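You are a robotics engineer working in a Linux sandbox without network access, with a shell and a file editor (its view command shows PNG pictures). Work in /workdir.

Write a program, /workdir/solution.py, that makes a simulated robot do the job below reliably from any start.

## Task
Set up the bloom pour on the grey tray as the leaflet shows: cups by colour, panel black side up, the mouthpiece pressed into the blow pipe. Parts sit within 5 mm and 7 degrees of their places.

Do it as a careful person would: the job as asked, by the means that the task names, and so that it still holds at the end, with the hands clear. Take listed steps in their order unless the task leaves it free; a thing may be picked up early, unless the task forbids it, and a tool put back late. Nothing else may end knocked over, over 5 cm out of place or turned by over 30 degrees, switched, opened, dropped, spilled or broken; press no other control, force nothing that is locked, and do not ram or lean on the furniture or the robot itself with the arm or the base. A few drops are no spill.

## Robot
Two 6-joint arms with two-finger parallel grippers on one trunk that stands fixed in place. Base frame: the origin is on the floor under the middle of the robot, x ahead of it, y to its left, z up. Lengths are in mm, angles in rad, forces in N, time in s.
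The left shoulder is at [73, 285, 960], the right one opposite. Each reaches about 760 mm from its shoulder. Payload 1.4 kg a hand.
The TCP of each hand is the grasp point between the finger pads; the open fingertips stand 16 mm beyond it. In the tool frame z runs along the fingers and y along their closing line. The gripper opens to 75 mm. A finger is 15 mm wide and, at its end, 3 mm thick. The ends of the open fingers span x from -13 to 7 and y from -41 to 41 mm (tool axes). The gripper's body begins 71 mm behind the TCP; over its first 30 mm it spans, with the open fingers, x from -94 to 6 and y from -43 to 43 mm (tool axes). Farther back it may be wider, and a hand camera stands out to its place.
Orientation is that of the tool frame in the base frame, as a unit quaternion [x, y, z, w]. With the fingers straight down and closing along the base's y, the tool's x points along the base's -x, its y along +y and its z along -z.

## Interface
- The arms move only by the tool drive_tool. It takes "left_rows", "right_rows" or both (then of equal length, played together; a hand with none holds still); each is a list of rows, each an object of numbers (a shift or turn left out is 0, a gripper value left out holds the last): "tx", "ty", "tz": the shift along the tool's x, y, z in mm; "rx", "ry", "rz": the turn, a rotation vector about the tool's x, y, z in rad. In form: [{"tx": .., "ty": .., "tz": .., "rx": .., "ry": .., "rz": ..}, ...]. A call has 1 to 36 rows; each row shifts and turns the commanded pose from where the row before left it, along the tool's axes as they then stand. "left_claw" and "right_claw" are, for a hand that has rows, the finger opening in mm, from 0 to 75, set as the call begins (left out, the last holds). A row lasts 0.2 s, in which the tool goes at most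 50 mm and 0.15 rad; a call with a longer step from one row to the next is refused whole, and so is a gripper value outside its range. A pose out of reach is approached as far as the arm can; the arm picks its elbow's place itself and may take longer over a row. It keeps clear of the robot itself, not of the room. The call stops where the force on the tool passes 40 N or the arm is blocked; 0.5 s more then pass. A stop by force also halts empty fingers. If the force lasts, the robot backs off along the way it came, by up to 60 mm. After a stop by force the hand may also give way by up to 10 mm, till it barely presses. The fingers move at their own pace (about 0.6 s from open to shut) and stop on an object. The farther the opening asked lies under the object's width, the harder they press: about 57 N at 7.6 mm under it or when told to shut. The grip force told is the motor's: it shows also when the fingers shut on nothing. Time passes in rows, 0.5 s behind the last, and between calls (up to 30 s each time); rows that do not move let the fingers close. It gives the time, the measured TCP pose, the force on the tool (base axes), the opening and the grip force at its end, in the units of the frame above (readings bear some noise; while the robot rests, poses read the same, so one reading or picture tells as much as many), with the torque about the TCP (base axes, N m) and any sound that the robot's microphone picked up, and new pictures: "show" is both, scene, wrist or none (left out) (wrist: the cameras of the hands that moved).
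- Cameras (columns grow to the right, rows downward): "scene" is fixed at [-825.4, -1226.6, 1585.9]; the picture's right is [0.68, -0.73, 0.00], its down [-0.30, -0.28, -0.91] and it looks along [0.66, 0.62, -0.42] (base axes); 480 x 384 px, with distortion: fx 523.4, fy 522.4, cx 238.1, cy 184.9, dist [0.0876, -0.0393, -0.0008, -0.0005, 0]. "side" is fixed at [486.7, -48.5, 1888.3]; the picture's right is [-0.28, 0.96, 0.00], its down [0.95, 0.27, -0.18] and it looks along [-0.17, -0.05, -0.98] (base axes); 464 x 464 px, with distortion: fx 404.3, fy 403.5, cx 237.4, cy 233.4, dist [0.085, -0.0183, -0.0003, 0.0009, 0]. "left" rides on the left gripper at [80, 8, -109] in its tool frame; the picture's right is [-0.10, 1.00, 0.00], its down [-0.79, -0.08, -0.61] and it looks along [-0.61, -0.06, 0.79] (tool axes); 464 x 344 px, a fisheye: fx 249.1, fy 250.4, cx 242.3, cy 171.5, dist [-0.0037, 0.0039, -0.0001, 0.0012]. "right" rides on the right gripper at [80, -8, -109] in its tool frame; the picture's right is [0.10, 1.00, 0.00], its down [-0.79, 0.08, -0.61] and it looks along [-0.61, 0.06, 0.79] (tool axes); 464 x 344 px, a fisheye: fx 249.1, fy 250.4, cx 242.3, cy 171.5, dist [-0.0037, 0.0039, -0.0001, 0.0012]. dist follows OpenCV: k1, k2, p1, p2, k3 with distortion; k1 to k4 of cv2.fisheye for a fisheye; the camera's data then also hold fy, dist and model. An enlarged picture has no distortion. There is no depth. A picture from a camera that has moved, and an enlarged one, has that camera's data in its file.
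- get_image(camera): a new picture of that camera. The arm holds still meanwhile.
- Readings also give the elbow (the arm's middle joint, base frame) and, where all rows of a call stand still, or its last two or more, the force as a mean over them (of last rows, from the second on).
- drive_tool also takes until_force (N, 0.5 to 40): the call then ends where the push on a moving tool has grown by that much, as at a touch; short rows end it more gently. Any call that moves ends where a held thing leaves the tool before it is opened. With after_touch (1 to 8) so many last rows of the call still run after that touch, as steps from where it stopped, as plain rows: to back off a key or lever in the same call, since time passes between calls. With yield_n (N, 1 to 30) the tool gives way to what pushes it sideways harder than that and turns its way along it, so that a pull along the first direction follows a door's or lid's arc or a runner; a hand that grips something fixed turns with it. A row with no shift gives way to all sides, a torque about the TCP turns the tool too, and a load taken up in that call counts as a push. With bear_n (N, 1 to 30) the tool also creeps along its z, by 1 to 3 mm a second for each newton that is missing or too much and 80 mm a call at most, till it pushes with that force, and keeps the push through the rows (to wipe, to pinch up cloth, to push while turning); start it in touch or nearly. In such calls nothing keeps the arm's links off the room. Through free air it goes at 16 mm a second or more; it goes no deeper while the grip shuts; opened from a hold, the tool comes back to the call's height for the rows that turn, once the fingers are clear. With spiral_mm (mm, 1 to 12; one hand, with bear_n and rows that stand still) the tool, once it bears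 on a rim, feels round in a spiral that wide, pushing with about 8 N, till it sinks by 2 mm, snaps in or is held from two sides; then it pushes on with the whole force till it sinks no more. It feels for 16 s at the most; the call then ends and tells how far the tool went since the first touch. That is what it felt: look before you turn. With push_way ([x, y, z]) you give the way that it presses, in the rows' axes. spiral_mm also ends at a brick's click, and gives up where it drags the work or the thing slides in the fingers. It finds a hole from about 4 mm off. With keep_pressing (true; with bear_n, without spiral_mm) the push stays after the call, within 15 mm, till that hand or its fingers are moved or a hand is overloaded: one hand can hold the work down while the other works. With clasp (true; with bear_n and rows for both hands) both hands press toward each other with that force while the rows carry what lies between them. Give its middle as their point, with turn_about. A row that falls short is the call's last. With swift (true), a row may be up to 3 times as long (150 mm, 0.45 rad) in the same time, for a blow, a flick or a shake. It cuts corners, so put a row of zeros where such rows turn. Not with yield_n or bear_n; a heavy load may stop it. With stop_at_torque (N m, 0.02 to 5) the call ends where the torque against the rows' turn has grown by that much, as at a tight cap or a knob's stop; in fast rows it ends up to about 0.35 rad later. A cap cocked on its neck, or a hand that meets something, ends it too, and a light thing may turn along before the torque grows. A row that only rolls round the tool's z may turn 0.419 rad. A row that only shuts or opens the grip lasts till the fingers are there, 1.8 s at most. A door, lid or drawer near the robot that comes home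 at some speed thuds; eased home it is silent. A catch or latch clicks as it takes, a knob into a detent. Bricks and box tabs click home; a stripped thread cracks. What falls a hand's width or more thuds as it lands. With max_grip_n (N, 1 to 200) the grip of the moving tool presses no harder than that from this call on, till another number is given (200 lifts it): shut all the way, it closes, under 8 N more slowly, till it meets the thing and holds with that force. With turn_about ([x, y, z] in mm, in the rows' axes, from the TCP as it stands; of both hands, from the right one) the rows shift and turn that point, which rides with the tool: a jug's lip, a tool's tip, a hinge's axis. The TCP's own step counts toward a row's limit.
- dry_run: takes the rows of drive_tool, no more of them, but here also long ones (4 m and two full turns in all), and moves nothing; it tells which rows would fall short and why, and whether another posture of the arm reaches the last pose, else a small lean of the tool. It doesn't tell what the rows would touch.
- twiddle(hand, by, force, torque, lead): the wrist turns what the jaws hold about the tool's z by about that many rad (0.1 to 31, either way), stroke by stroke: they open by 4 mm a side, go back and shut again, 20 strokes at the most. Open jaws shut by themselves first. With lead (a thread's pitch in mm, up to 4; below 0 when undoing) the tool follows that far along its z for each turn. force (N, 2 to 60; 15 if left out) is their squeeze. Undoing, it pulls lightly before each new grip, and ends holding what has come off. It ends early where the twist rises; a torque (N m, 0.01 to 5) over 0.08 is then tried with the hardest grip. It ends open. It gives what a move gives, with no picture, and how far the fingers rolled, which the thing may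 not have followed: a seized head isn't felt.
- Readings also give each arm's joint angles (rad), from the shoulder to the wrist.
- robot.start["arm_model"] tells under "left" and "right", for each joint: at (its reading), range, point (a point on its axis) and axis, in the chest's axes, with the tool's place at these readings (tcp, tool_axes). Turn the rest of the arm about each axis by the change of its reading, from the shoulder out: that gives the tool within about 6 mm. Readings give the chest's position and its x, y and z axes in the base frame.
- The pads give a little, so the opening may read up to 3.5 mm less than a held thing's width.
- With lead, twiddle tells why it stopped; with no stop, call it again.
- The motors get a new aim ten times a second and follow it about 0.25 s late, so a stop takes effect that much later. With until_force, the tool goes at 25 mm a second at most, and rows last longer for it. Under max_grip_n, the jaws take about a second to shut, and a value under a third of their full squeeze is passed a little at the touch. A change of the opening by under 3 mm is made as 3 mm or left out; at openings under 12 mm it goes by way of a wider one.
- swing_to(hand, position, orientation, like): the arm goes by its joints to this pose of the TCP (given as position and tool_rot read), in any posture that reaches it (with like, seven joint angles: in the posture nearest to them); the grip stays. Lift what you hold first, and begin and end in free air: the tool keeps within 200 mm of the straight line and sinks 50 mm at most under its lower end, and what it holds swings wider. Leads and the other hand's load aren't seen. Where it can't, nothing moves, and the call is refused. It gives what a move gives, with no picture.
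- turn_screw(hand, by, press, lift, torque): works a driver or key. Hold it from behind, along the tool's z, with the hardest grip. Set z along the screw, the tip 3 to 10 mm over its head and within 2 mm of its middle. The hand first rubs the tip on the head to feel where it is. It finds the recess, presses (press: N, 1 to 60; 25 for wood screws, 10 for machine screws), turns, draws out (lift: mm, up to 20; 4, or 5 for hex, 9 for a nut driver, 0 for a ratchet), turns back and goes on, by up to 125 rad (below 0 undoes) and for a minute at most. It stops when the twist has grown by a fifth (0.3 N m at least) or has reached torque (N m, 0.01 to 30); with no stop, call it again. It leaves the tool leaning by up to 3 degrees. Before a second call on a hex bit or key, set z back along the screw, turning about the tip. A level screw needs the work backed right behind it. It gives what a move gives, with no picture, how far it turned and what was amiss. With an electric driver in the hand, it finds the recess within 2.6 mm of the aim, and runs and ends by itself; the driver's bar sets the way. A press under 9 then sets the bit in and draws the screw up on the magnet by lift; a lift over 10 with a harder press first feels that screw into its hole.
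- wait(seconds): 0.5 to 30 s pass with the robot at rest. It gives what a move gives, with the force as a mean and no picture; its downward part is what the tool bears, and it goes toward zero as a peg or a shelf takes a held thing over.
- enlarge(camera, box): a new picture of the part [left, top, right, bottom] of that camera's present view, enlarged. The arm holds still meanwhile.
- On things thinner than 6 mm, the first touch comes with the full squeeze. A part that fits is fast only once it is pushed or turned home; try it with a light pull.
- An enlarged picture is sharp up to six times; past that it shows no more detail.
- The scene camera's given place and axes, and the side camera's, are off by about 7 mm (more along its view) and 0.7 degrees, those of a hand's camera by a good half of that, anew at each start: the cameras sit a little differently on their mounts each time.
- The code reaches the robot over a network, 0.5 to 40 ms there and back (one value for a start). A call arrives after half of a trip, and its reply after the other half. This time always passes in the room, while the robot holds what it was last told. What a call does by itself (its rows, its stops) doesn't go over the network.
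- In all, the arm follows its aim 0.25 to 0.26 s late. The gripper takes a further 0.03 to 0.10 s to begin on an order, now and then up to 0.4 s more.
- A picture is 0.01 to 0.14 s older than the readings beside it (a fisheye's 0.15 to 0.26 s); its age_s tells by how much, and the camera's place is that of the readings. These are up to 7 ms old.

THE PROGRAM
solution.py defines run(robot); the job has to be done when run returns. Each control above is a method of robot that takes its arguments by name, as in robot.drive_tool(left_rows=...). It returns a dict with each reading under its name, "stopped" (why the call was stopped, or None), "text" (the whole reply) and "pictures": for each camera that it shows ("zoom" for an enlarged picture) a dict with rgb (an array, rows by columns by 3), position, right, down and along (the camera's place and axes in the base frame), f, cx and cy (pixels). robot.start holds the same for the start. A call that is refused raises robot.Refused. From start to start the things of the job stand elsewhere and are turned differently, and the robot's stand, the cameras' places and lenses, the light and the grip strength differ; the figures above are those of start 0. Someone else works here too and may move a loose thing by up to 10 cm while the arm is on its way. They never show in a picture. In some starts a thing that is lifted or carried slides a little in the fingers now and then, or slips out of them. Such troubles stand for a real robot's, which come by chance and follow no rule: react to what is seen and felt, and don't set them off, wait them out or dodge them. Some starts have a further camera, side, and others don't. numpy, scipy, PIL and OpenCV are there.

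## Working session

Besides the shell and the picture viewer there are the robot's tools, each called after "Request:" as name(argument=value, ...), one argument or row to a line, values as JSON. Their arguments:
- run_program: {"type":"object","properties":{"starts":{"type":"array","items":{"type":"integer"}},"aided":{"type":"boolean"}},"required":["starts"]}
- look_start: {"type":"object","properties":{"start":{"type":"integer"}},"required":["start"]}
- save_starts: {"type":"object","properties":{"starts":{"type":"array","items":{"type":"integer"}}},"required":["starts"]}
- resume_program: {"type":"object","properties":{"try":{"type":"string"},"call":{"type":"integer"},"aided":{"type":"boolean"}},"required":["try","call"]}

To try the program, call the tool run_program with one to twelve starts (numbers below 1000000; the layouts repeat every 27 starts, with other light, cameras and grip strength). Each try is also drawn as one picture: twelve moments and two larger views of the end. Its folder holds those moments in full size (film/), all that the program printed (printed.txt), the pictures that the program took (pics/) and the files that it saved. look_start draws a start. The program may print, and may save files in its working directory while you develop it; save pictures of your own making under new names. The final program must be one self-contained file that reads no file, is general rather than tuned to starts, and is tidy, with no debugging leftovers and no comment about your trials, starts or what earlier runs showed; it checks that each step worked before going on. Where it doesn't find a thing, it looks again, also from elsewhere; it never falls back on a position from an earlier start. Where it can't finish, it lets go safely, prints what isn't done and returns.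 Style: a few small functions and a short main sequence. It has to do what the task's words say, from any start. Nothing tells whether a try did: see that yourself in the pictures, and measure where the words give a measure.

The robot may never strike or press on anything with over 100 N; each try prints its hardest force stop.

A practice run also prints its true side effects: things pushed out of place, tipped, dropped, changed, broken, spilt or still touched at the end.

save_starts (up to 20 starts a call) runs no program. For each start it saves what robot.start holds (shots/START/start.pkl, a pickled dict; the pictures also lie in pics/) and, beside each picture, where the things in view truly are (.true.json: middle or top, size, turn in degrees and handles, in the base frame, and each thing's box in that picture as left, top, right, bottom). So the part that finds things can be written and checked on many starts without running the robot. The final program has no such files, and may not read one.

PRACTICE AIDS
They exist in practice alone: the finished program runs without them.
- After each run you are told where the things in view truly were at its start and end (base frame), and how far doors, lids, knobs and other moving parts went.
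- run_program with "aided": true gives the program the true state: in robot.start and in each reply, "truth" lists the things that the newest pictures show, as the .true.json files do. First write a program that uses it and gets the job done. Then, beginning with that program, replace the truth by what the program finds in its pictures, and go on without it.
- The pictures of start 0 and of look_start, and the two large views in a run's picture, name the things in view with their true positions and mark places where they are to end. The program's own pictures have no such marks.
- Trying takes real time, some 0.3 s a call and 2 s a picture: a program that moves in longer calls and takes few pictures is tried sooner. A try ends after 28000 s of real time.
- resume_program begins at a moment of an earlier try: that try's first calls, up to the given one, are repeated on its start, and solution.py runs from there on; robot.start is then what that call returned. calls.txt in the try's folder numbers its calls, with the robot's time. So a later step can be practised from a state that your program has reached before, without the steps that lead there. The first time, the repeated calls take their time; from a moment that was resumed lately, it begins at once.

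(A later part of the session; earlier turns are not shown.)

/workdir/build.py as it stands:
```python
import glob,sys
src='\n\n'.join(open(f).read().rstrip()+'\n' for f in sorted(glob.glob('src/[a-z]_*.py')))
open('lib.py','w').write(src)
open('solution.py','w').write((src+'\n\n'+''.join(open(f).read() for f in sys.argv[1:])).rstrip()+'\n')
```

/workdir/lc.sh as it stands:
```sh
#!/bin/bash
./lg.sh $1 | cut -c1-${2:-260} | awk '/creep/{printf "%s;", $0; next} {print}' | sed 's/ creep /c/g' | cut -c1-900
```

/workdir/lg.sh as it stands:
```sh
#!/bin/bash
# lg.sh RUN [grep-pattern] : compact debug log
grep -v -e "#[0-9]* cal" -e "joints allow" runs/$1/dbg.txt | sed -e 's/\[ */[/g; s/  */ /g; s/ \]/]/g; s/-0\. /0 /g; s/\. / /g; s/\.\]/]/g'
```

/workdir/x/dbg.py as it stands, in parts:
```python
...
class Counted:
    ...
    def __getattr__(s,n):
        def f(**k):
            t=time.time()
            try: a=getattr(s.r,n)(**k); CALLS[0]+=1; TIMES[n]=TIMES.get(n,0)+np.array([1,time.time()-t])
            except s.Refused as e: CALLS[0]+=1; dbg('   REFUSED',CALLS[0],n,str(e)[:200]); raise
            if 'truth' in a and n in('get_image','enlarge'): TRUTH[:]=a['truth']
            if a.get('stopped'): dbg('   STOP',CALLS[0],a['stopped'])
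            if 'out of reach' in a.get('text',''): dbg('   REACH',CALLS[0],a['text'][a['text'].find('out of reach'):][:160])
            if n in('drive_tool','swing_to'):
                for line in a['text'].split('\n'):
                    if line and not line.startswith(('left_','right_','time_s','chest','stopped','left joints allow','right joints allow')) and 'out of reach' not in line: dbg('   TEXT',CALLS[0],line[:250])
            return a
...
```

```bash
cd /workdir; cat > lk.sh <<'E'
#!/bin/bash
./lg.sh $1 | grep -e "^==" -e FAIL -e STOP -e TEXT -e REACH -e REFUSED -e RELOC -e found -e PUT | sed 's/^== call/==/; s/ cost / c/; s/ yaw / y/; s/ pitch / p/; s/ PUT .* misfit/ P/' | awk '/^==/{printf "\n"} {printf "%s;", $0}' | cut -c1-${2:-330}; echo
E
chmod +x lk.sh; for s in 0 2 4 7; do echo "#### $s"; ./lk.sh 044_start$s; done
```

```text
#### 0

== 36 t197 right purple cup [-50 -225.2] -> [112 0 5] c9 y46 p10 h 52; P [0.6 0.1];
== 92 t312 right yellow cup [-125 -225.2] -> [112 -126 5] c10 y30 p10 h 44; P [1.4 0.1];
== 149 t413 right white cup [-121.8 -400.8] -> [112 63 5] c13 y-17 p0 h 52;
== 174 t449 right black cup [-49.9 -304.9] -> [112 126 5] c14 y60 p30 h 52; STOP 198 stopped in row 2 (right hand): the held thing left the tool; the commanded pose is now the measured one; creep 23mm n5 FAIL [0.7 -0.4 -0.8] w1.9 f2; creep 22mm n9 FAIL [1.6 0.3 14.2] w1.3 f19;
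== 221 t522 right black cup [-49.4 -304.4] -> [112 126 5] c14 y75 p30 h 52; P [1.6 0.9];
== 289 t638 right white cup [-121.1 -401.2] -> [112 63 5] c22 y-46 p20 h 52; P [2.6 0.1];
== 348 t739 right white cup [-122.4 -400.3] -> [-15 75 5] c7 y-1 p0 h 52;
== 348 t739 left white cup [-15 75] -> [112 63 5] c8 y-29 p0 h 52;
== 373 t792 right white cup [-122.3 -400.3] -> [-15 75 5] c8 y14 p0 h 52;
== 373 t792 left white cup [-15 75] -> [112 63 5] c8 y-6 p0 h 52; P [0.5 0.2];
== 421 t878 left white cup [-14.6 74.8] -> [112 63 5] c8 y-6 p0 h 52; P [0.9 0.2];
== 474 t969 right pink cup [-124.9 -304.9] -> [-65 -275 0] c9 y-1 p20 h 44;
== 474 t969 right pink cup [-65 -275] -> [112 -63 5] c8 y-18 p0 h 52; P [1.1 0.2];
== 525 t1051 right pink cup [-65.1 -275.3] -> [112 -63 5] c8 y-18 p0 h 52; P [0.4 0.1];
== 579 t1132 right bottle [-15.9 -399.8] -> [35 128 5] c17 y33 p50 h 42; P [1.2 0.1];
== 636 t1228 left pot [129.7 239.2] -> [-82 -54 5] c7 y-105 p0 h 53; P [0.5 0.2];
== 710 t1392 left pot [99.6 364.9] -> [-82 54 5] c8 y-12 p0 h 53; P [1 0.2];
== 781 t1535 right pot [44.9 -296.9] -> [6 0 5] c9 y90 p10 h 53; P [1.3 0.1];

#### 2

== 36 t209 right yellow cup [-125.2 -225] -> [112 -126 5] c9 y29 p0 h 52; P [1.2 0.2];
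== 92 t330 right purple cup [-50.2 -225.1] -> [112 0 5] c10 y60 p20 h 52; P [0.9 0.3];
== 144 t425 right black cup [-50.1 -305.1] -> [112 126 5] c13 y74 p40 h 52; P [1.2 0.7];
== 199 t533 right white cup [-125.1 -385.1] -> [-15 -75 5] c10 y29 p0 h 52;
== 199 t533 left white cup [-15 -75] -> [112 63 5] c8 y-105 p0 h 52; P [1.4 0.2];
== 249 t625 left white cup [-14.7 -73.6] -> [112 63 5] c8 y-105 p0 h 52; P [0.8 0];
== 305 t718 right pink cup [-147.3 -293] -> [-115 -250 0] c12 y-1 p20 h 44;
== 305 t718 right pink cup [-115 -250] -> [112 -63 5] c9 y-3 p0 h 52; P [2.1 0.3];
== 354 t794 right pink cup [-116.4 -249.2] -> [112 -63 5] c9 y-3 p0 h 52;
== 380 t826 right pink cup [-116.2 -249.1] -> [112 -63 5] c10 y-3 p0 h 44;
== 405 t855 right pink cup [-116.3 -249.1] -> [112 -63 5] c11 y-3 p10 h 52; P [1.2 0.1];
== 459 t943 right bottle [-20.2 -414.2] -> [35 128 5] c16 y52 p50 h 42; P [1 0.1];
== 518 t1051 left pot [99.8 240.2] -> [-82 -54 5] c7 y-57 p0 h 53; TEXT 548 heard: crack;
== 565 t1145 left pot [101.9 241] -> [6 0 5] c7 y50 p0 h 53; RELOCATE pot;

#### 4

== 36 t200 left purple cup [-50.1 -224.9] -> [112 0 5] c10 y-45 p20 h 52; P [1 0.2];
== 96 t328 left yellow cup [-124.8 -224.9] -> [112 -126 5] c11 y-59 p30 h 52; P [0.9 0.3];
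== 162 t446 left black cup [-50.3 -304.2] -> [112 126 5] c11 y-30 p30 h 52; RELOCATE black cup; found black cup [-75.1 -349.7 -0.2];
== 173 t480 left pink cup [-124.6 -304.3] -> [112 -63 5] c11 y-60 p20 h 52; P [1.4 0.2];
== 237 t581 left black cup [-75.1 -349.7] -> [112 126 5] c12 y-62 p30 h 52; P [1 0.5];
== 291 t671 left white cup [-146.2 -387.4] -> [112 63 5] c13 y-114 p40 h 52; P [0.7 0.4];
== 361 t785 left bottle [78.4 -212.1] -> [35 128 5] c18 y-18 p50 h 42; P [1.3 0.1];
== 419 t878 left pot [100.1 239.9] -> [6 0 5] c7 y-75 p0 h 53; P [1.4 0];
== 493 t1052 right pot [44.2 -296.3] -> [-82 -54 5] c9 y132 p0 h 53; P [0.9 0.1];
== 571 t1223 left pot [100.4 365] -> [-82 54 5] c10 y77 p30 h 53; P [1.9 0];
== 644 t1381 right panel [-74.9 305.3] -> [-50 0 65] c20 y166 p78 h 3; STOP 682 stopped in row 2 (right hand): the arm was blocked; the commanded pose is now the measured one; TEXT 682 stops so far: 1; TEXT 683 stops so far: 1; creep 23mm n10 FAIL [-1 -2 -11.3] w2.4 f2; TEXT 684 stops so far: 1; TEXT 685 stops so far: 1; TEXT 68
== 705 t1488 right panel [-76.5 305.1] -> [-50 0 65] c22 y-35 p75 h 3; TEXT 706 stops so far: 1; TEXT 707 stops so far: 1;
== 707 t1502 right panel [-76.5 305.1] -> [-50 0 65] c22 y162 p79 h 3; TEXT 708 stops so far: 1; TEXT 709 stops so far: 1; TEXT 710 stops so far: 1; TEXT 713 stops so far: 1; TEXT 714 stops so far: 1; TEXT 715 stops so far: 1; TEXT 716 stops so far: 1; TEXT 717 stops so far: 1; TEXT 718 stops so far: 1; TEXT 719 stops so far: 1;
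== 787 t1659 left panel [-51.9 7.2] -> [-50 0 65] c18 y18 p75 h 3; TEXT 788 stops so far: 1; TEXT 789 stops so far: 1; TEXT 790 stops so far: 1; TEXT 793 stops so far: 1; TEXT 794 stops so far: 1; TEXT 795 stops so far: 1; TEXT 796 stops so far: 1; TEXT 797 stops so far: 1; TEXT 798 stops so far: 1; TEXT 799 stops so far: 1; TEX
== 858 t1777 right panel [-47.9 -4.3] -> [-50 0 65] c16 y-14 p82 h 3; TEXT 859 stops so far: 1; TEXT 860 stops so far: 1; TEXT 861 stops so far: 1; RELOCATE white cup; TEXT 864 stops so far: 1; TEXT 865 stops so far: 1; TEXT 867 stops so far: 1; found white cup [112.9 63.2 5]; TEXT 869 stops so far: 1;

#### 7

== 36 t201 right yellow cup [-125.2 -225] -> [112 -126 5] c10 y120 p0 h 52; REACH 47 out of reach, approached as far as the arm can: row 1 (row 1: the arm would meet the robot's body; short by 4.0 mm and 0.0 rad); creep 41mm n5 FAIL [0.4 -0.4 24] w1.1 f1;
== 63 t268 left purple cup [-50.5 -225.2] -> [112 0 5] c11 y-48 p20 h 52; creep 2mm n7 FAIL [-1.7 1.8 -3] w3.2 f12;
== 103 t326 left purple cup [-49.9 -225.5] -> [112 0 5] c11 y-45 p30 h 52; P [0.1 0.8];
== 160 t429 right yellow cup [-126.4 -224.9] -> [112 -126 5] c10 y60 p10 h 52; P [0.9 0.4];
== 218 t524 right pink cup [-125.3 -304.8] -> [112 -63 5] c15 y104 p0 h 52; P [1 0.1];
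== 276 t627 left black cup [-50.6 -304.8] -> [112 126 5] c17 y-94 p40 h 52; P [0.3 1.2];
== 338 t729 right white cup [-151 -372.5] -> [10 -75 5] c9 y64 p0 h 52;
== 338 t729 left white cup [10 -75] -> [112 63 5] c10 y-17 p0 h 52; P [0.4 0.2];
== 384 t808 left white cup [9.9 -75.4] -> [112 63 5] c10 y-17 p0 h 52; P [1.4 0.1];
== 445 t903 right bottle [-62.5 -404.5] -> [35 128 5] c15 y-64 p50 h 42; P [2.2 0.1];
== 508 t1025 left pot [100.1 240.2] -> [6 0 5] c7 y60 p0 h 53; P [0.9 0.1];
== 584 t1184 left pot [100.2 365.3] -> [-82 -54 5] c9 y-13 p0 h 53; P [0.8 0.1];
== 660 t1337 right pot [44.2 -296.9] -> [-82 54 5] c9 y121 p0 h 53; STOP 680 stopped in row 3 (right hand): the held thing left the tool; the commanded pose is now the measured one; P [1.5 0.1];
== 720 t1459 right panel [-75 305.1] -> [-50 0 65] c19 y-24 p75 h 3;
== 722 t1464 right panel [-75 305.1] -> [-50 0 65] c21 y-34 p69 h 3; P [3.7 1.5];
== 795 t1611 left stick [139.2 -192.5] -> [112 126.3 8] c17 y-0 p60 h 100; P [0.2 0.2];
== 860 t1720 right stick [138.6 -274.3] -> [112.6 64 8.8] c17 y-0 p60 h 119; creep 10mm n15 FAIL [2.4 3.5 4.7] w4.1 f7; creep 3mm n7 FAIL [-4 -0.8 -2.8] w4.9 f11; creep 7mm n14 FAIL [-0.7 3.3 3.2] w4.8 f8; creep 8mm n9 FAIL [1.4 3.1 3.5] w4.2 f6; creep 10mm n15 FAIL [0.6 3.1 2.6] w4.0 f10; creep 7mm n12 FAIL [4 0.4 4] w3.8 f7; c
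```

```bash
cd /workdir && sed -i 's/-e "joints allow"/-e "joints allow" -e "stops so far"/' lg.sh && sed -i "s/'right joints allow'))/'right joints allow','stops so far'))/" x/dbg.py; ./lc.sh 044_start0 | sed -n '/call 149/,/call 221/p' | cut -c1-330; echo; ./lc.sh 044_start0 | sed -n '/call 289/,/call 373/p' | cut -c1-330; echo; ./lc.sh 044_start2 | sed -n '/call 354/,/call 405/p' | cut -c1-330;  ./lc.sh 044_start7 | sed -n '/call 63 /,/call 103/p' | cut -c1-330
```

```text
== call 149 t413 right white cup [-121.8 -400.8] -> [112 63 5] cost 13 yaw -17 pitch 0 h 52
 grip 68 -> 67.6 0.0N z 290.7
 #37 refit white cup 120/0.73 [-0.1 0.1 0.3 0 0 0] -> [-121.1 -401.2 -0.3] yaw 14 lean 0.0 ERR[1.2 -0.4 -0.3]
c6mm n2 [-0.2 0 -0.7] w0.9 f4;c39mm n7 [0 -0.7 -0.7] w0.7 f3; #38 refit white cup 48/0.37 [1.1 -1.3 0.3 0 0 -0] -> [-121.1 -401.2 -0.3] yaw 14 lean 0.0 ERR[1.2 -0.4 -0.3]
c0mm n1 [-0.1 0.4 -0.7] w0.8 f4; grip 68 -> 67.6 0.1N z 50.3
c1mm n1 [1.9 -1 0.5] w2.2 f2;c22mm n4 [-0.7 0.4 -0.8] w0.9 f3;== call 174 t449 right black cup [-49.9 -304.9] -> [112 126 5] cost 14 yaw 60 pitch 30 h 52
 grip 68 -> 67.6 0.0N z 292.3
 #40 refit black cup 305/0.80 [-0.1 -0.1 0.1 0 0 0] -> [-50.4 -305.4 -0.1] yaw 0 lean 0.1 ERR[0 -0.6 -0.1]
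c6mm n2 [-0.3 0 0] w1.2 f3;c40mm n7 [-1.8 -0.2 -0.6] w1.9 f4; #41 refit black cup 172/0.90 [0 0 0 0 0 0.1] -> [-49.4 -304.4 0.3] yaw 0 lean 0.2 ERR[0.9 0.5 0.3]
c3mm n3 [-0.6 0.5 0.3] w2.3 f3; grip 0 -> 48.7 16.4N z 52.4
 took 48.7 16.4N z 52
 STOP 198 stopped in row 2 (right hand): the held thing left the tool; the commanded pose is now the measured one
c23mm n5 FAIL [0.7 -0.4 -0.8] w1.9 f2;c22mm n9 FAIL [1.6 0.3 14.2] w1.3 f19; grip 68 -> 67.9 0.2N z 67.7
c16mm n4 [-1 -0.2 -1.2] w1.5 f4;c23mm n5 [-0.5 0.1 -0.4] w2.6 f4;== call 221 t522 right black cup [-49.4 -304.4] -> [112 126 5] cost 14 yaw 75 pitch 30 h 52

== call 289 t638 right white cup [-121.1 -401.2] -> [112 63 5] cost 22 yaw -46 pitch 20 h 52
 grip 68 -> 68.5 0.0N z 292.9
 #52 refit white cup 161/0.75 [0 0 0.4 0 0 0] -> [-121.5 -400.8 1.9] yaw 14 lean 0.0 ERR[0.8 0.1 1.9]
c7mm n2 [0.2 -0.3 0.2] w0.7 f2;c40mm n7 [0.3 -0.1 0.7] w1.4 f3; #53 refit white cup 79/0.86 [0 0 -0.1 0 0 -0] -> [-121.3 -401.2 1.5] yaw 14 lean 0.1 ERR[1 -0.3 1.5]
c1mm n3 [0.1 -0.4 1.8] w2.9 f3; grip 0 -> 48.4 16.4N z 55.4
 took 48.4 16.4N z 55
c23mm n5 [-0.5 0.1 -0.5] w1.2 f3; #54 hold 70/0.89 [0.2 -0.4 0.5 0.1 -0.1 0.1] ERR[1.2 -0.8 0.2]
 #56 hold 114/0.72 [-0.3 0.3 0 -0.1 0.1 -0] ERR[0.6 0.1 1]
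c10mm n4 [-0.3 -0.6 0] w2.4 f2; #58 hold 106/0.67 [0 0.1 0.1 -0.1 -0.5 -0] ERR[1.9 -0.6 0.5]
c3mm n5 [-0.3 0.4 -0.2] w1.6 f5;c8mm n3 [0.3 -1 1.4] w1.8 f2;c15mm n4 [-0.8 1.3 2] w2.3 f5; grip 62 -> 62.4 0.1N z 55.2
c0mm n1 [-0.1 -0.1 0] w0.0 f1;c22mm n4 [1 -0.2 -0.3] w1.1 f4; #60 refit white cup 152/0.71 [0 0 0.4 0 0 -0] -> [-122.4 -400.3 1.8] yaw 14 lean 0.0 ERR[0.9 0.6 1.8]
 PUT white cup misfit [2.6 0.1]
== call 348 t739 right white cup [-122.4 -400.3] -> [-15 75 5] cost 7 yaw -1 pitch 0 h 52
== call 348 t739 left white cup [-15 75] -> [112 63 5] cost 8 yaw -29 pitch 0 h 52
 grip 68 -> 68.5 0.0N z 291.0
 #62 refit white cup 94/0.70 [0.3 -0.1 -0.4 0 0 2.1] -> [-122.3 -400.3 0.4] yaw 14 lean 0.1 ERR[1 0.6 0.4]
c7mm n2 [-0.2 -0.5 0.3] w0.7 f3;c40mm n7 [1 -1.4 0.4] w2.1 f3; #63 refit white cup 48/0.38 [0.6 -0.9 -0.7 0 0.1 0.5] -> [-122.3 -400.3 0.4] yaw 14 lean 0.1 ERR[1 0.6 0.4]
c0mm n1 [0.2 -0.1 -0] w0.2 f3; grip 68 -> 68.5 0.1N z 52.8
c2mm n1 [0.9 -0.4 0.3] w0.4 f2;c22mm n4 [1.1 -0.4 0.3] w1.9 f3;== call 373 t792 right white cup [-122.3 -400.3] -> [-15 75 5] cost 8 yaw 14 pitch 0 h 52

== call 354 t794 right pink cup [-116.4 -249.2] -> [112 -63 5] cost 9 yaw -3 pitch 0 h 52
 grip 68 -> 67.6 0.0N z 288.7
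 #73 refit pink cup 274/0.77 [0 0.1 -0.1 0 0 -0.1] -> [-116.2 -249.1 0.1] yaw -108 lean 0.1 ERR[0.1 -0.3 0.1]
c7mm n2 [0.6 0.1 0.2] w0.8 f3;c40mm n7 [0 0.9 -0.1] w1.0 f2; #74 refit pink cup 70/0.38 [-0.4 0.6 -0.1 0 0 0.5] -> [-116.2 -249.1 0.1] yaw -108 lean 0.1 ERR[0.1 -0.3 0.1]
c0mm n1 [-0.2 -0.1 -0.2] w0.3 f2; grip 68 -> 67.6 0.0N z 51.8
c1mm n1 [-0.5 0.5 -0.2] w0.4 f3;c23mm n5 [-0.9 -0.3 -0] w1.9 f3;== call 380 t826 right pink cup [-116.2 -249.1] -> [112 -63 5] cost 10 yaw -3 pitch 0 h 44
 grip 68 -> 67.6 0.1N z 288.4
 #76 refit pink cup 259/0.72 [0 0 0 0 0 -0.1] -> [-116.3 -249.1 0.5] yaw -108 lean 0.1 ERR[0 -0.3 0.5]
c6mm n2 [-0.3 -0.4 0.8] w1.0 f2;c41mm n7 [1.3 1.1 0.4] w1.7 f2; #77 refit pink cup 24/0.13 [-0.4 0.2 -0.1 0 0 0] -> [-116.3 -249.1 0.5] yaw -108 lean 0.1 ERR[0 -0.3 0.5]
c0mm n1 [0.4 0.2 -0.1] w0.5 f2; grip 68 -> 67.6 0.0N z 44.8
c2mm n1 [0.5 0.8 0.2] w0.3 f1;c22mm n4 [-0.3 -0.1 -0.6] w1.8 f3;== call 405 t855 right pink cup [-116.3 -249.1] -> [112 -63 5] cost 11 yaw -3 pitch 10 h 52
c24mm n5 [-0.6 -0.6 -0.7] w1.4 f3;c23mm n5 [-0.3 0 -0.2] w0.8 f4;== call 63 t268 left purple cup [-50.5 -225.2] -> [112 0 5] cost 11 yaw -48 pitch 20 h 52
 grip 68 -> 68.0 0.1N z 287.8
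 #21 refit purple cup 322/0.85 [0 0 0 0 0 0.1] -> [-49.5 -225.5 -0.2] yaw 0 lean 0.1 ERR[0.7 -0.5 -0.2]
c6mm n3 [-0.7 0.9 -0.7] w1.4 f11;c40mm n10 [1.1 -1 1.8] w5.0 f2; #22 refit purple cup 176/0.93 [0 0 0 0 0 -0] -> [-49.9 -225.5 0.5] yaw 0 lean 0.2 ERR[0.4 -0.5 0.5]
c2mm n7 FAIL [-1.7 1.8 -3] w3.2 f12; took 68.0 0.1N z 49
c0mm n1 [-0.1 0 -0.5] w0.5 f12; grip 68 -> 68.0 0.1N z 48.8
c4mm n3 [0.9 -2.7 3.3] w1.9 f3;c21mm n6 [1.5 -0.2 0.2] w7.7 f12;== call 103 t326 left purple cup [-49.9 -225.5] -> [112 0 5] cost 11 yaw -45 pitch 30 h 52
```

```bash
cd /workdir; ls; wc -l src/*.py; cat mk.sh; cat lk.sh; cat lc.sh; cat x/s2.py
```

```text
an1.py
an2.py
an3.py
an4.py
an5.py
an6.py
an7.py
an8.py
an9.py
ba.pkl
ba.py
ba2.py
build.py
dt.py
dt2.py
dt3.py
dt4.py
ed.py
edge0.py
exp_base.py
fg.py
fg2.py
fg3.py
fr.pkl
fr.py
fr2.py
gd.py
gd2.py
gd3.py
gd4.py
gd5.py
gd6.py
guard.pkl
kin.py
ks.py
lay.py
lc.sh
lf.py
lg.sh
lib.py
lk.sh
mk.sh
mont.py
ob.py
ob2.py
ob3.py
off.py
pics
pl.py
pl2.py
pl3.py
pl4.py
pl5.py
pl6.py
poses.pkl
pp.py
pr.py
rim.py
rs.py
runs
sh.py
sh2.py
shots
solution.py
sq.py
src
st.py
start0
t1.py
t2.py
t3.py
tr.py
v
vis0.py
x
  153 src/a_geometry.py
  265 src/b_shapes.py
  188 src/c_vision.py
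  283 src/d_hand.py
  254 src/e_bench.py
  279 src/f_find.py
  110 src/g_plan.py
  177 src/h_work.py
   60 src/i_main.py
 1769 total
#!/bin/bash
# mk.sh STATE|None "steps"
cd /workdir
S=$1; [ "$S" != None ] && S="'/workdir/runs/$1'"
sed -i "s#^STATE=.*#STATE=$S#; s#^STEPS=.*#STEPS=[$2]#" x/s2.py
python build.py x/dbg.py x/s2.py; date
#!/bin/bash
./lg.sh $1 | grep -e "^==" -e FAIL -e STOP -e TEXT -e REACH -e REFUSED -e RELOC -e found -e PUT | sed 's/^== call/==/; s/ cost / c/; s/ yaw / y/; s/ pitch / p/; s/ PUT .* misfit/ P/' | awk '/^==/{printf "\n"} {printf "%s;", $0}' | cut -c1-${2:-330}; echo
#!/bin/bash
./lg.sh $1 | cut -c1-${2:-260} | awk '/creep/{printf "%s;", $0; next} {print}' | sed 's/ creep /c/g' | cut -c1-900
STATE=None
STEPS=[]
_run=run
def run(robot):
    try:
        if not STATE: START.append(robot.start); _run(Counted(robot))
        else:
            bench=make_bench(robot,STATE)
            for k in STEPS: fill(bench,*leaflet_steps(bench)[k])
            if 6 in STEPS: inspect(bench); print(not_done(bench))
    except Exception: traceback.print_exc(limit=-3)
    finally: dump(); print('real',round(time.time()-T0),'cpu',round(time.process_time()))
```

```bash
cd /workdir; cat src/h_work.py src/i_main.py
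```

```text
# ---------------------------------------------------------------- taking and putting down

def is_gone(bench, views, thing):
    fit = best_fit(views, thing.shape, thing.pose, doubt(1.5, 0.5), bench.solids(thing) + bench.fixtures)
    return fit.expected > 70 and fit.share < 0.35


def check_around(bench, hand, thing):
    """Measures the thing and its neighbours; where one has been moved, finds it and gives up the plan."""
    planned = thing.pose
    views = look(bench, hand, outline_points(thing))
    near = [other for other in bench.things if np.linalg.norm(other.pose[:3, 3] - planned[:3, 3]) < 200]
    gone = [] if refit(bench, views, thing).good else [thing]
    gone += [other for other in near if other is not thing and other.kind.holder is None and is_gone(bench, views[:1], other)]
    for each in gone:
        relocate(bench, each)
    step = step_between(planned, thing.pose)
    if gone or np.linalg.norm(step[:2]) > 8 or abs(step[5]) > 0.2:
        raise Trouble(f"things have been moved near the {thing}")


def withdraw(hand, pose, kind):
    """Takes the open fingers by way of a pose straight back from a thing."""
    hand.creep(pose)
    hand.creep(pose @ shift(-0.5 * kind.back * Z))
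    hand.move(pose @ shift(-kind.back * Z), pace=12)


def take_hold(hand, kind, entry, grasp):
    """Shuts the fingers at the grasp. That would crack a thin pot, so there they are set and wedged down its taper."""
    if kind is not POT:
        if hand.creep(grasp, 1.5):
            hand.grip(0, kind.force)
    elif hand.creep(entry, 1.5):
        hand.grip(kind.width + 4)
        hand.grip(kind.width)
        for _ in range(16):
            height = hand.pose[2, 3] - grasp[2, 3]
            if hand.squeeze >= kind.force or height < -6:
                break
            hand.nudge(hand.angles_for(raised(grasp, height - 2.2)), rows=6)
        hand.slacken()


def pick(bench, leg):
    hand, thing, kind = leg.hand, leg.thing, leg.thing.kind
    bench.park(bench.other(hand))
    hand.grip(kind.opening)
    bench.travel(hand, thing.pose @ leg.come @ shift(-kind.back * Z))
    check_around(bench, hand, thing)
    hand.creep(thing.pose @ leg.come @ shift((5 - kind.back) * Z))
    if hand.creep(thing.pose @ leg.come, 2) and refit(bench, [hand.picture(outline_points(thing))], thing).good:
        take_hold(hand, kind, thing.pose @ leg.come, thing.pose @ leg.take)
    taken = hand.pose
    if not (hand.grips(kind.width) and hand.creep(raised(taken, kind.lift - 12))):
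        hand.creep(taken)
        hand.grip(kind.opening)
        withdraw(hand, thing.pose @ leg.come, kind)
        raise Trouble(f"the {thing} was not lifted")
    along_pads = step_between(taken, thing.pose @ leg.take) * (1, 0, 1, 0, 1, 0)
    hand.held, hand.hold, thing.steady = thing, moved_by(along_pads) @ inverse(leg.grasp), False
    hand.move(raised(taken, kind.lift), rests=0)


def watcher_for(bench, hand):
    """The hand whose camera shows the held thing: the panel lies edge-on to that of its own hand."""
    if hand.held.kind is not PANEL:
        return hand
    bench.follow_loads()
    go_to_see(bench, bench.other(hand), outline_points(hand.held), 300, (), hand.held)
    return bench.other(hand)


def look_over_place(bench, hand, watcher, place):
    """Measures the held thing and what is to take it."""
    thing = hand.held
    bench.follow_loads()
    mouth = carry(place.pose, 14 * spokes(8) + place.depth * Z)
    views = look(bench, watcher, np.vstack([outline_points(thing), mouth]))
    if place.base:
        refit(bench, views, place.base)
    if not measure_hold(bench, views, hand).share > 0.35:
        raise Trouble(f"the {thing} is not seen in the fingers")


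def put(bench, leg):
    hand, thing, kind, place = leg.hand, leg.thing, leg.thing.kind, leg.place
    posture = leg.leave @ inverse(leg.grasp)

    def goal(height):
        return raised(place.pose @ posture @ inverse(hand.hold), height)

    def lower(height, tolerance=3.0, on_the_way=3.0):
        return hand.creep(goal(height), tolerance, hand.hold[:3, 3], on_the_way)

    bench.travel(hand, goal(place.depth + HOVER))
    watcher = watcher_for(bench, hand)
    for _ in range(4):
        look_over_place(bench, hand, watcher, place)
        lower(place.depth + 5, 1.5)
        look_over_place(bench, hand, watcher, place)
        lower(place.depth + 2, place.tolerance)
        entered = lower(max(0, place.depth - 6), 2 * place.tolerance, 1.5 * place.tolerance)
        if entered and (lower(5) and hand.press_home() if place.snaps else lower(-1)):
            break
        lower(place.depth + HOVER)
    else:
        raise Trouble(f"the {thing} does not go into its place")
    away = hand.pose @ inverse(leg.leave) @ leg.go
    thing.put(place.pose @ turn(2, heading(posture)))
    hand.grip(kind.release)
    hand.held, thing.place = None, place
    withdraw(hand, away, kind)
    if not refit(bench, look(bench, watcher, outline_points(thing)), thing).good:
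        relocate(bench, thing)


def misfit(thing, place):
    """How far (mm) the thing's middle is from its place, and by how much (degrees) it is turned or leans."""
    pose = inverse(place.pose) @ thing.pose
    middle = thing.kind.corners[:, 2].max() / 2 * Z
    turned = (heading(pose) + np.pi / 2) % np.pi - np.pi / 2 if thing.kind.spins == 2 else 0
    return np.linalg.norm(carry(pose, [middle]) - middle), np.degrees(np.hypot(turned, lean(pose)))


def sits(thing, place):
    return thing.paint == place.paint and bool(np.all(np.less(misfit(thing, place), (3.8, 5.5))))


def empty(bench, kind, places):
    return [place for place in places if not any(sits(thing, place) for thing in bench.all(kind))]


def next_way(bench, kind, places):
    """The legs for the next thing of a kind: one that has just missed its place, or else the easiest.

    Sticks go to the hardest place first, since each one hems in its neighbours.
    """
    free = [thing for thing in bench.all(kind) if not any(sits(thing, place) for place in places)]
    pairs = [(thing, place) for thing in free for place in empty(bench, kind, places) if thing.paint == place.paint]
    astray = [pair for pair in pairs if misfit(*pair)[0] < 30]
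    if kind is STICK and not astray:
        return max((choose(bench, [(thing, place) for thing in free]) for place in empty(bench, kind, places)), key=total)
    return choose(bench, astray or pairs)


def bring(bench, leg):
    """Carries out a leg; where that fails, the grasp is given up and the thing put back or found again."""
    hand, thing = leg.hand, leg.thing
    try:
        pick(bench, leg)
        put(bench, leg)
    except Trouble as trouble:
        print(trouble)
        thing.shunned[leg.choice] += 6
        if hand.held and has_lost(bench, hand):
            bench.follow_loads()
            hand.held = None
            hand.grip(75)
            relocate(bench, thing)
        elif hand.held:
            put(bench, leg.undone())
    for each in (bench.other(hand), hand):
        bench.park(each)


def has_lost(bench, hand):
    return not hand.grips(hand.held.kind.width) or not measure_hold(bench, look(bench, hand), hand).share > 0.35


def fill(bench, kind, places):
    """Brings the things of one kind to their places."""
    for _ in range(3 * len(places) + 4):
        if not empty(bench, kind, places):
            return
        bring(bench, next_way(bench, kind, places)[0])
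    raise Trouble(f"not every {kind.name} sits in its place")
# ---------------------------------------------------------------- the job

def leaflet_steps(bench):
    """Each kind of part with its places, in the order of the leaflet."""
    pipe, = bench.all(PIPE)
    return [(CUP, [Place(shift(at), 15, paint=paint) for paint, at in RINGS.items()]),
            (BOTTLE, [Place(shift(BOTTLE_RING), 16.5, 0.7)]),
            (POT, [Place(shift(at), 10) for at in DISCS]),
            (PANEL, [Place(shift(PANEL_PLACE))]),
            (STICK, [Place(shift(3 * Z) @ turn(2, np.pi / 2), 47, 0.8, cup) for cup in bench.all(CUP)]),
            (PIPE, [Place(shift(SOCKET), 40, 0.8)]),
            (MOUTHPIECE, [Place(shift(128 * Z), 18, 0.6, pipe, snaps=True)])]


def inspect(bench):
    """Looks over the tray from both sides, and finds anew what is not where it was put."""
    views = []
    for hand in bench.hands:
        views += [look_over(bench, hand, (x, 50 * hand.sign), 90, views) for x in (-50, 80)]
        bench.park(hand)
    refit(bench, views, *bench.all(PANEL))
    for thing in [thing for thing in bench.things if is_gone(bench, views, thing)]:
        relocate(bench, thing)


def not_done(bench):
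    """The kinds of parts that do not yet fill their places."""
    if bench.unexplored and not bench.all(PIPE):
        return KINDS
    return [kind for kind, places in leaflet_steps(bench) if empty(bench, kind, places)]


def give_up(bench):
    """Sets down what a hand still holds, as far as that goes, and takes both hands away."""
    for hand in bench.hands:
        with contextlib.suppress(Trouble, Lost, hand.robot.Refused):
            if hand.held:
                hand.move(raised(hand.pose, -outline_points(hand.held)[:, 2].min()), pace=4)
                hand.held = None
                hand.grip(75)
            bench.park(hand)


def run(robot):
    bench = Bench([Hand(robot, side) for side in ("left", "right")])
    try:
        for hand in reversed(bench.hands):
            hand.move(hand.rest, rests=0)
        survey(bench)
        for _ in range(3):
            for kind, places in leaflet_steps(bench):
                fill(bench, kind, places)
            inspect(bench)
            if not not_done(bench):
                print("The bloom pour is set up.")
                return
    except (Trouble, Lost, robot.Refused) as trouble:
        print("Giving up:", trouble)
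        give_up(bench)
    print("Not done:", ", ".join(kind.name for kind in not_done(bench)))
```

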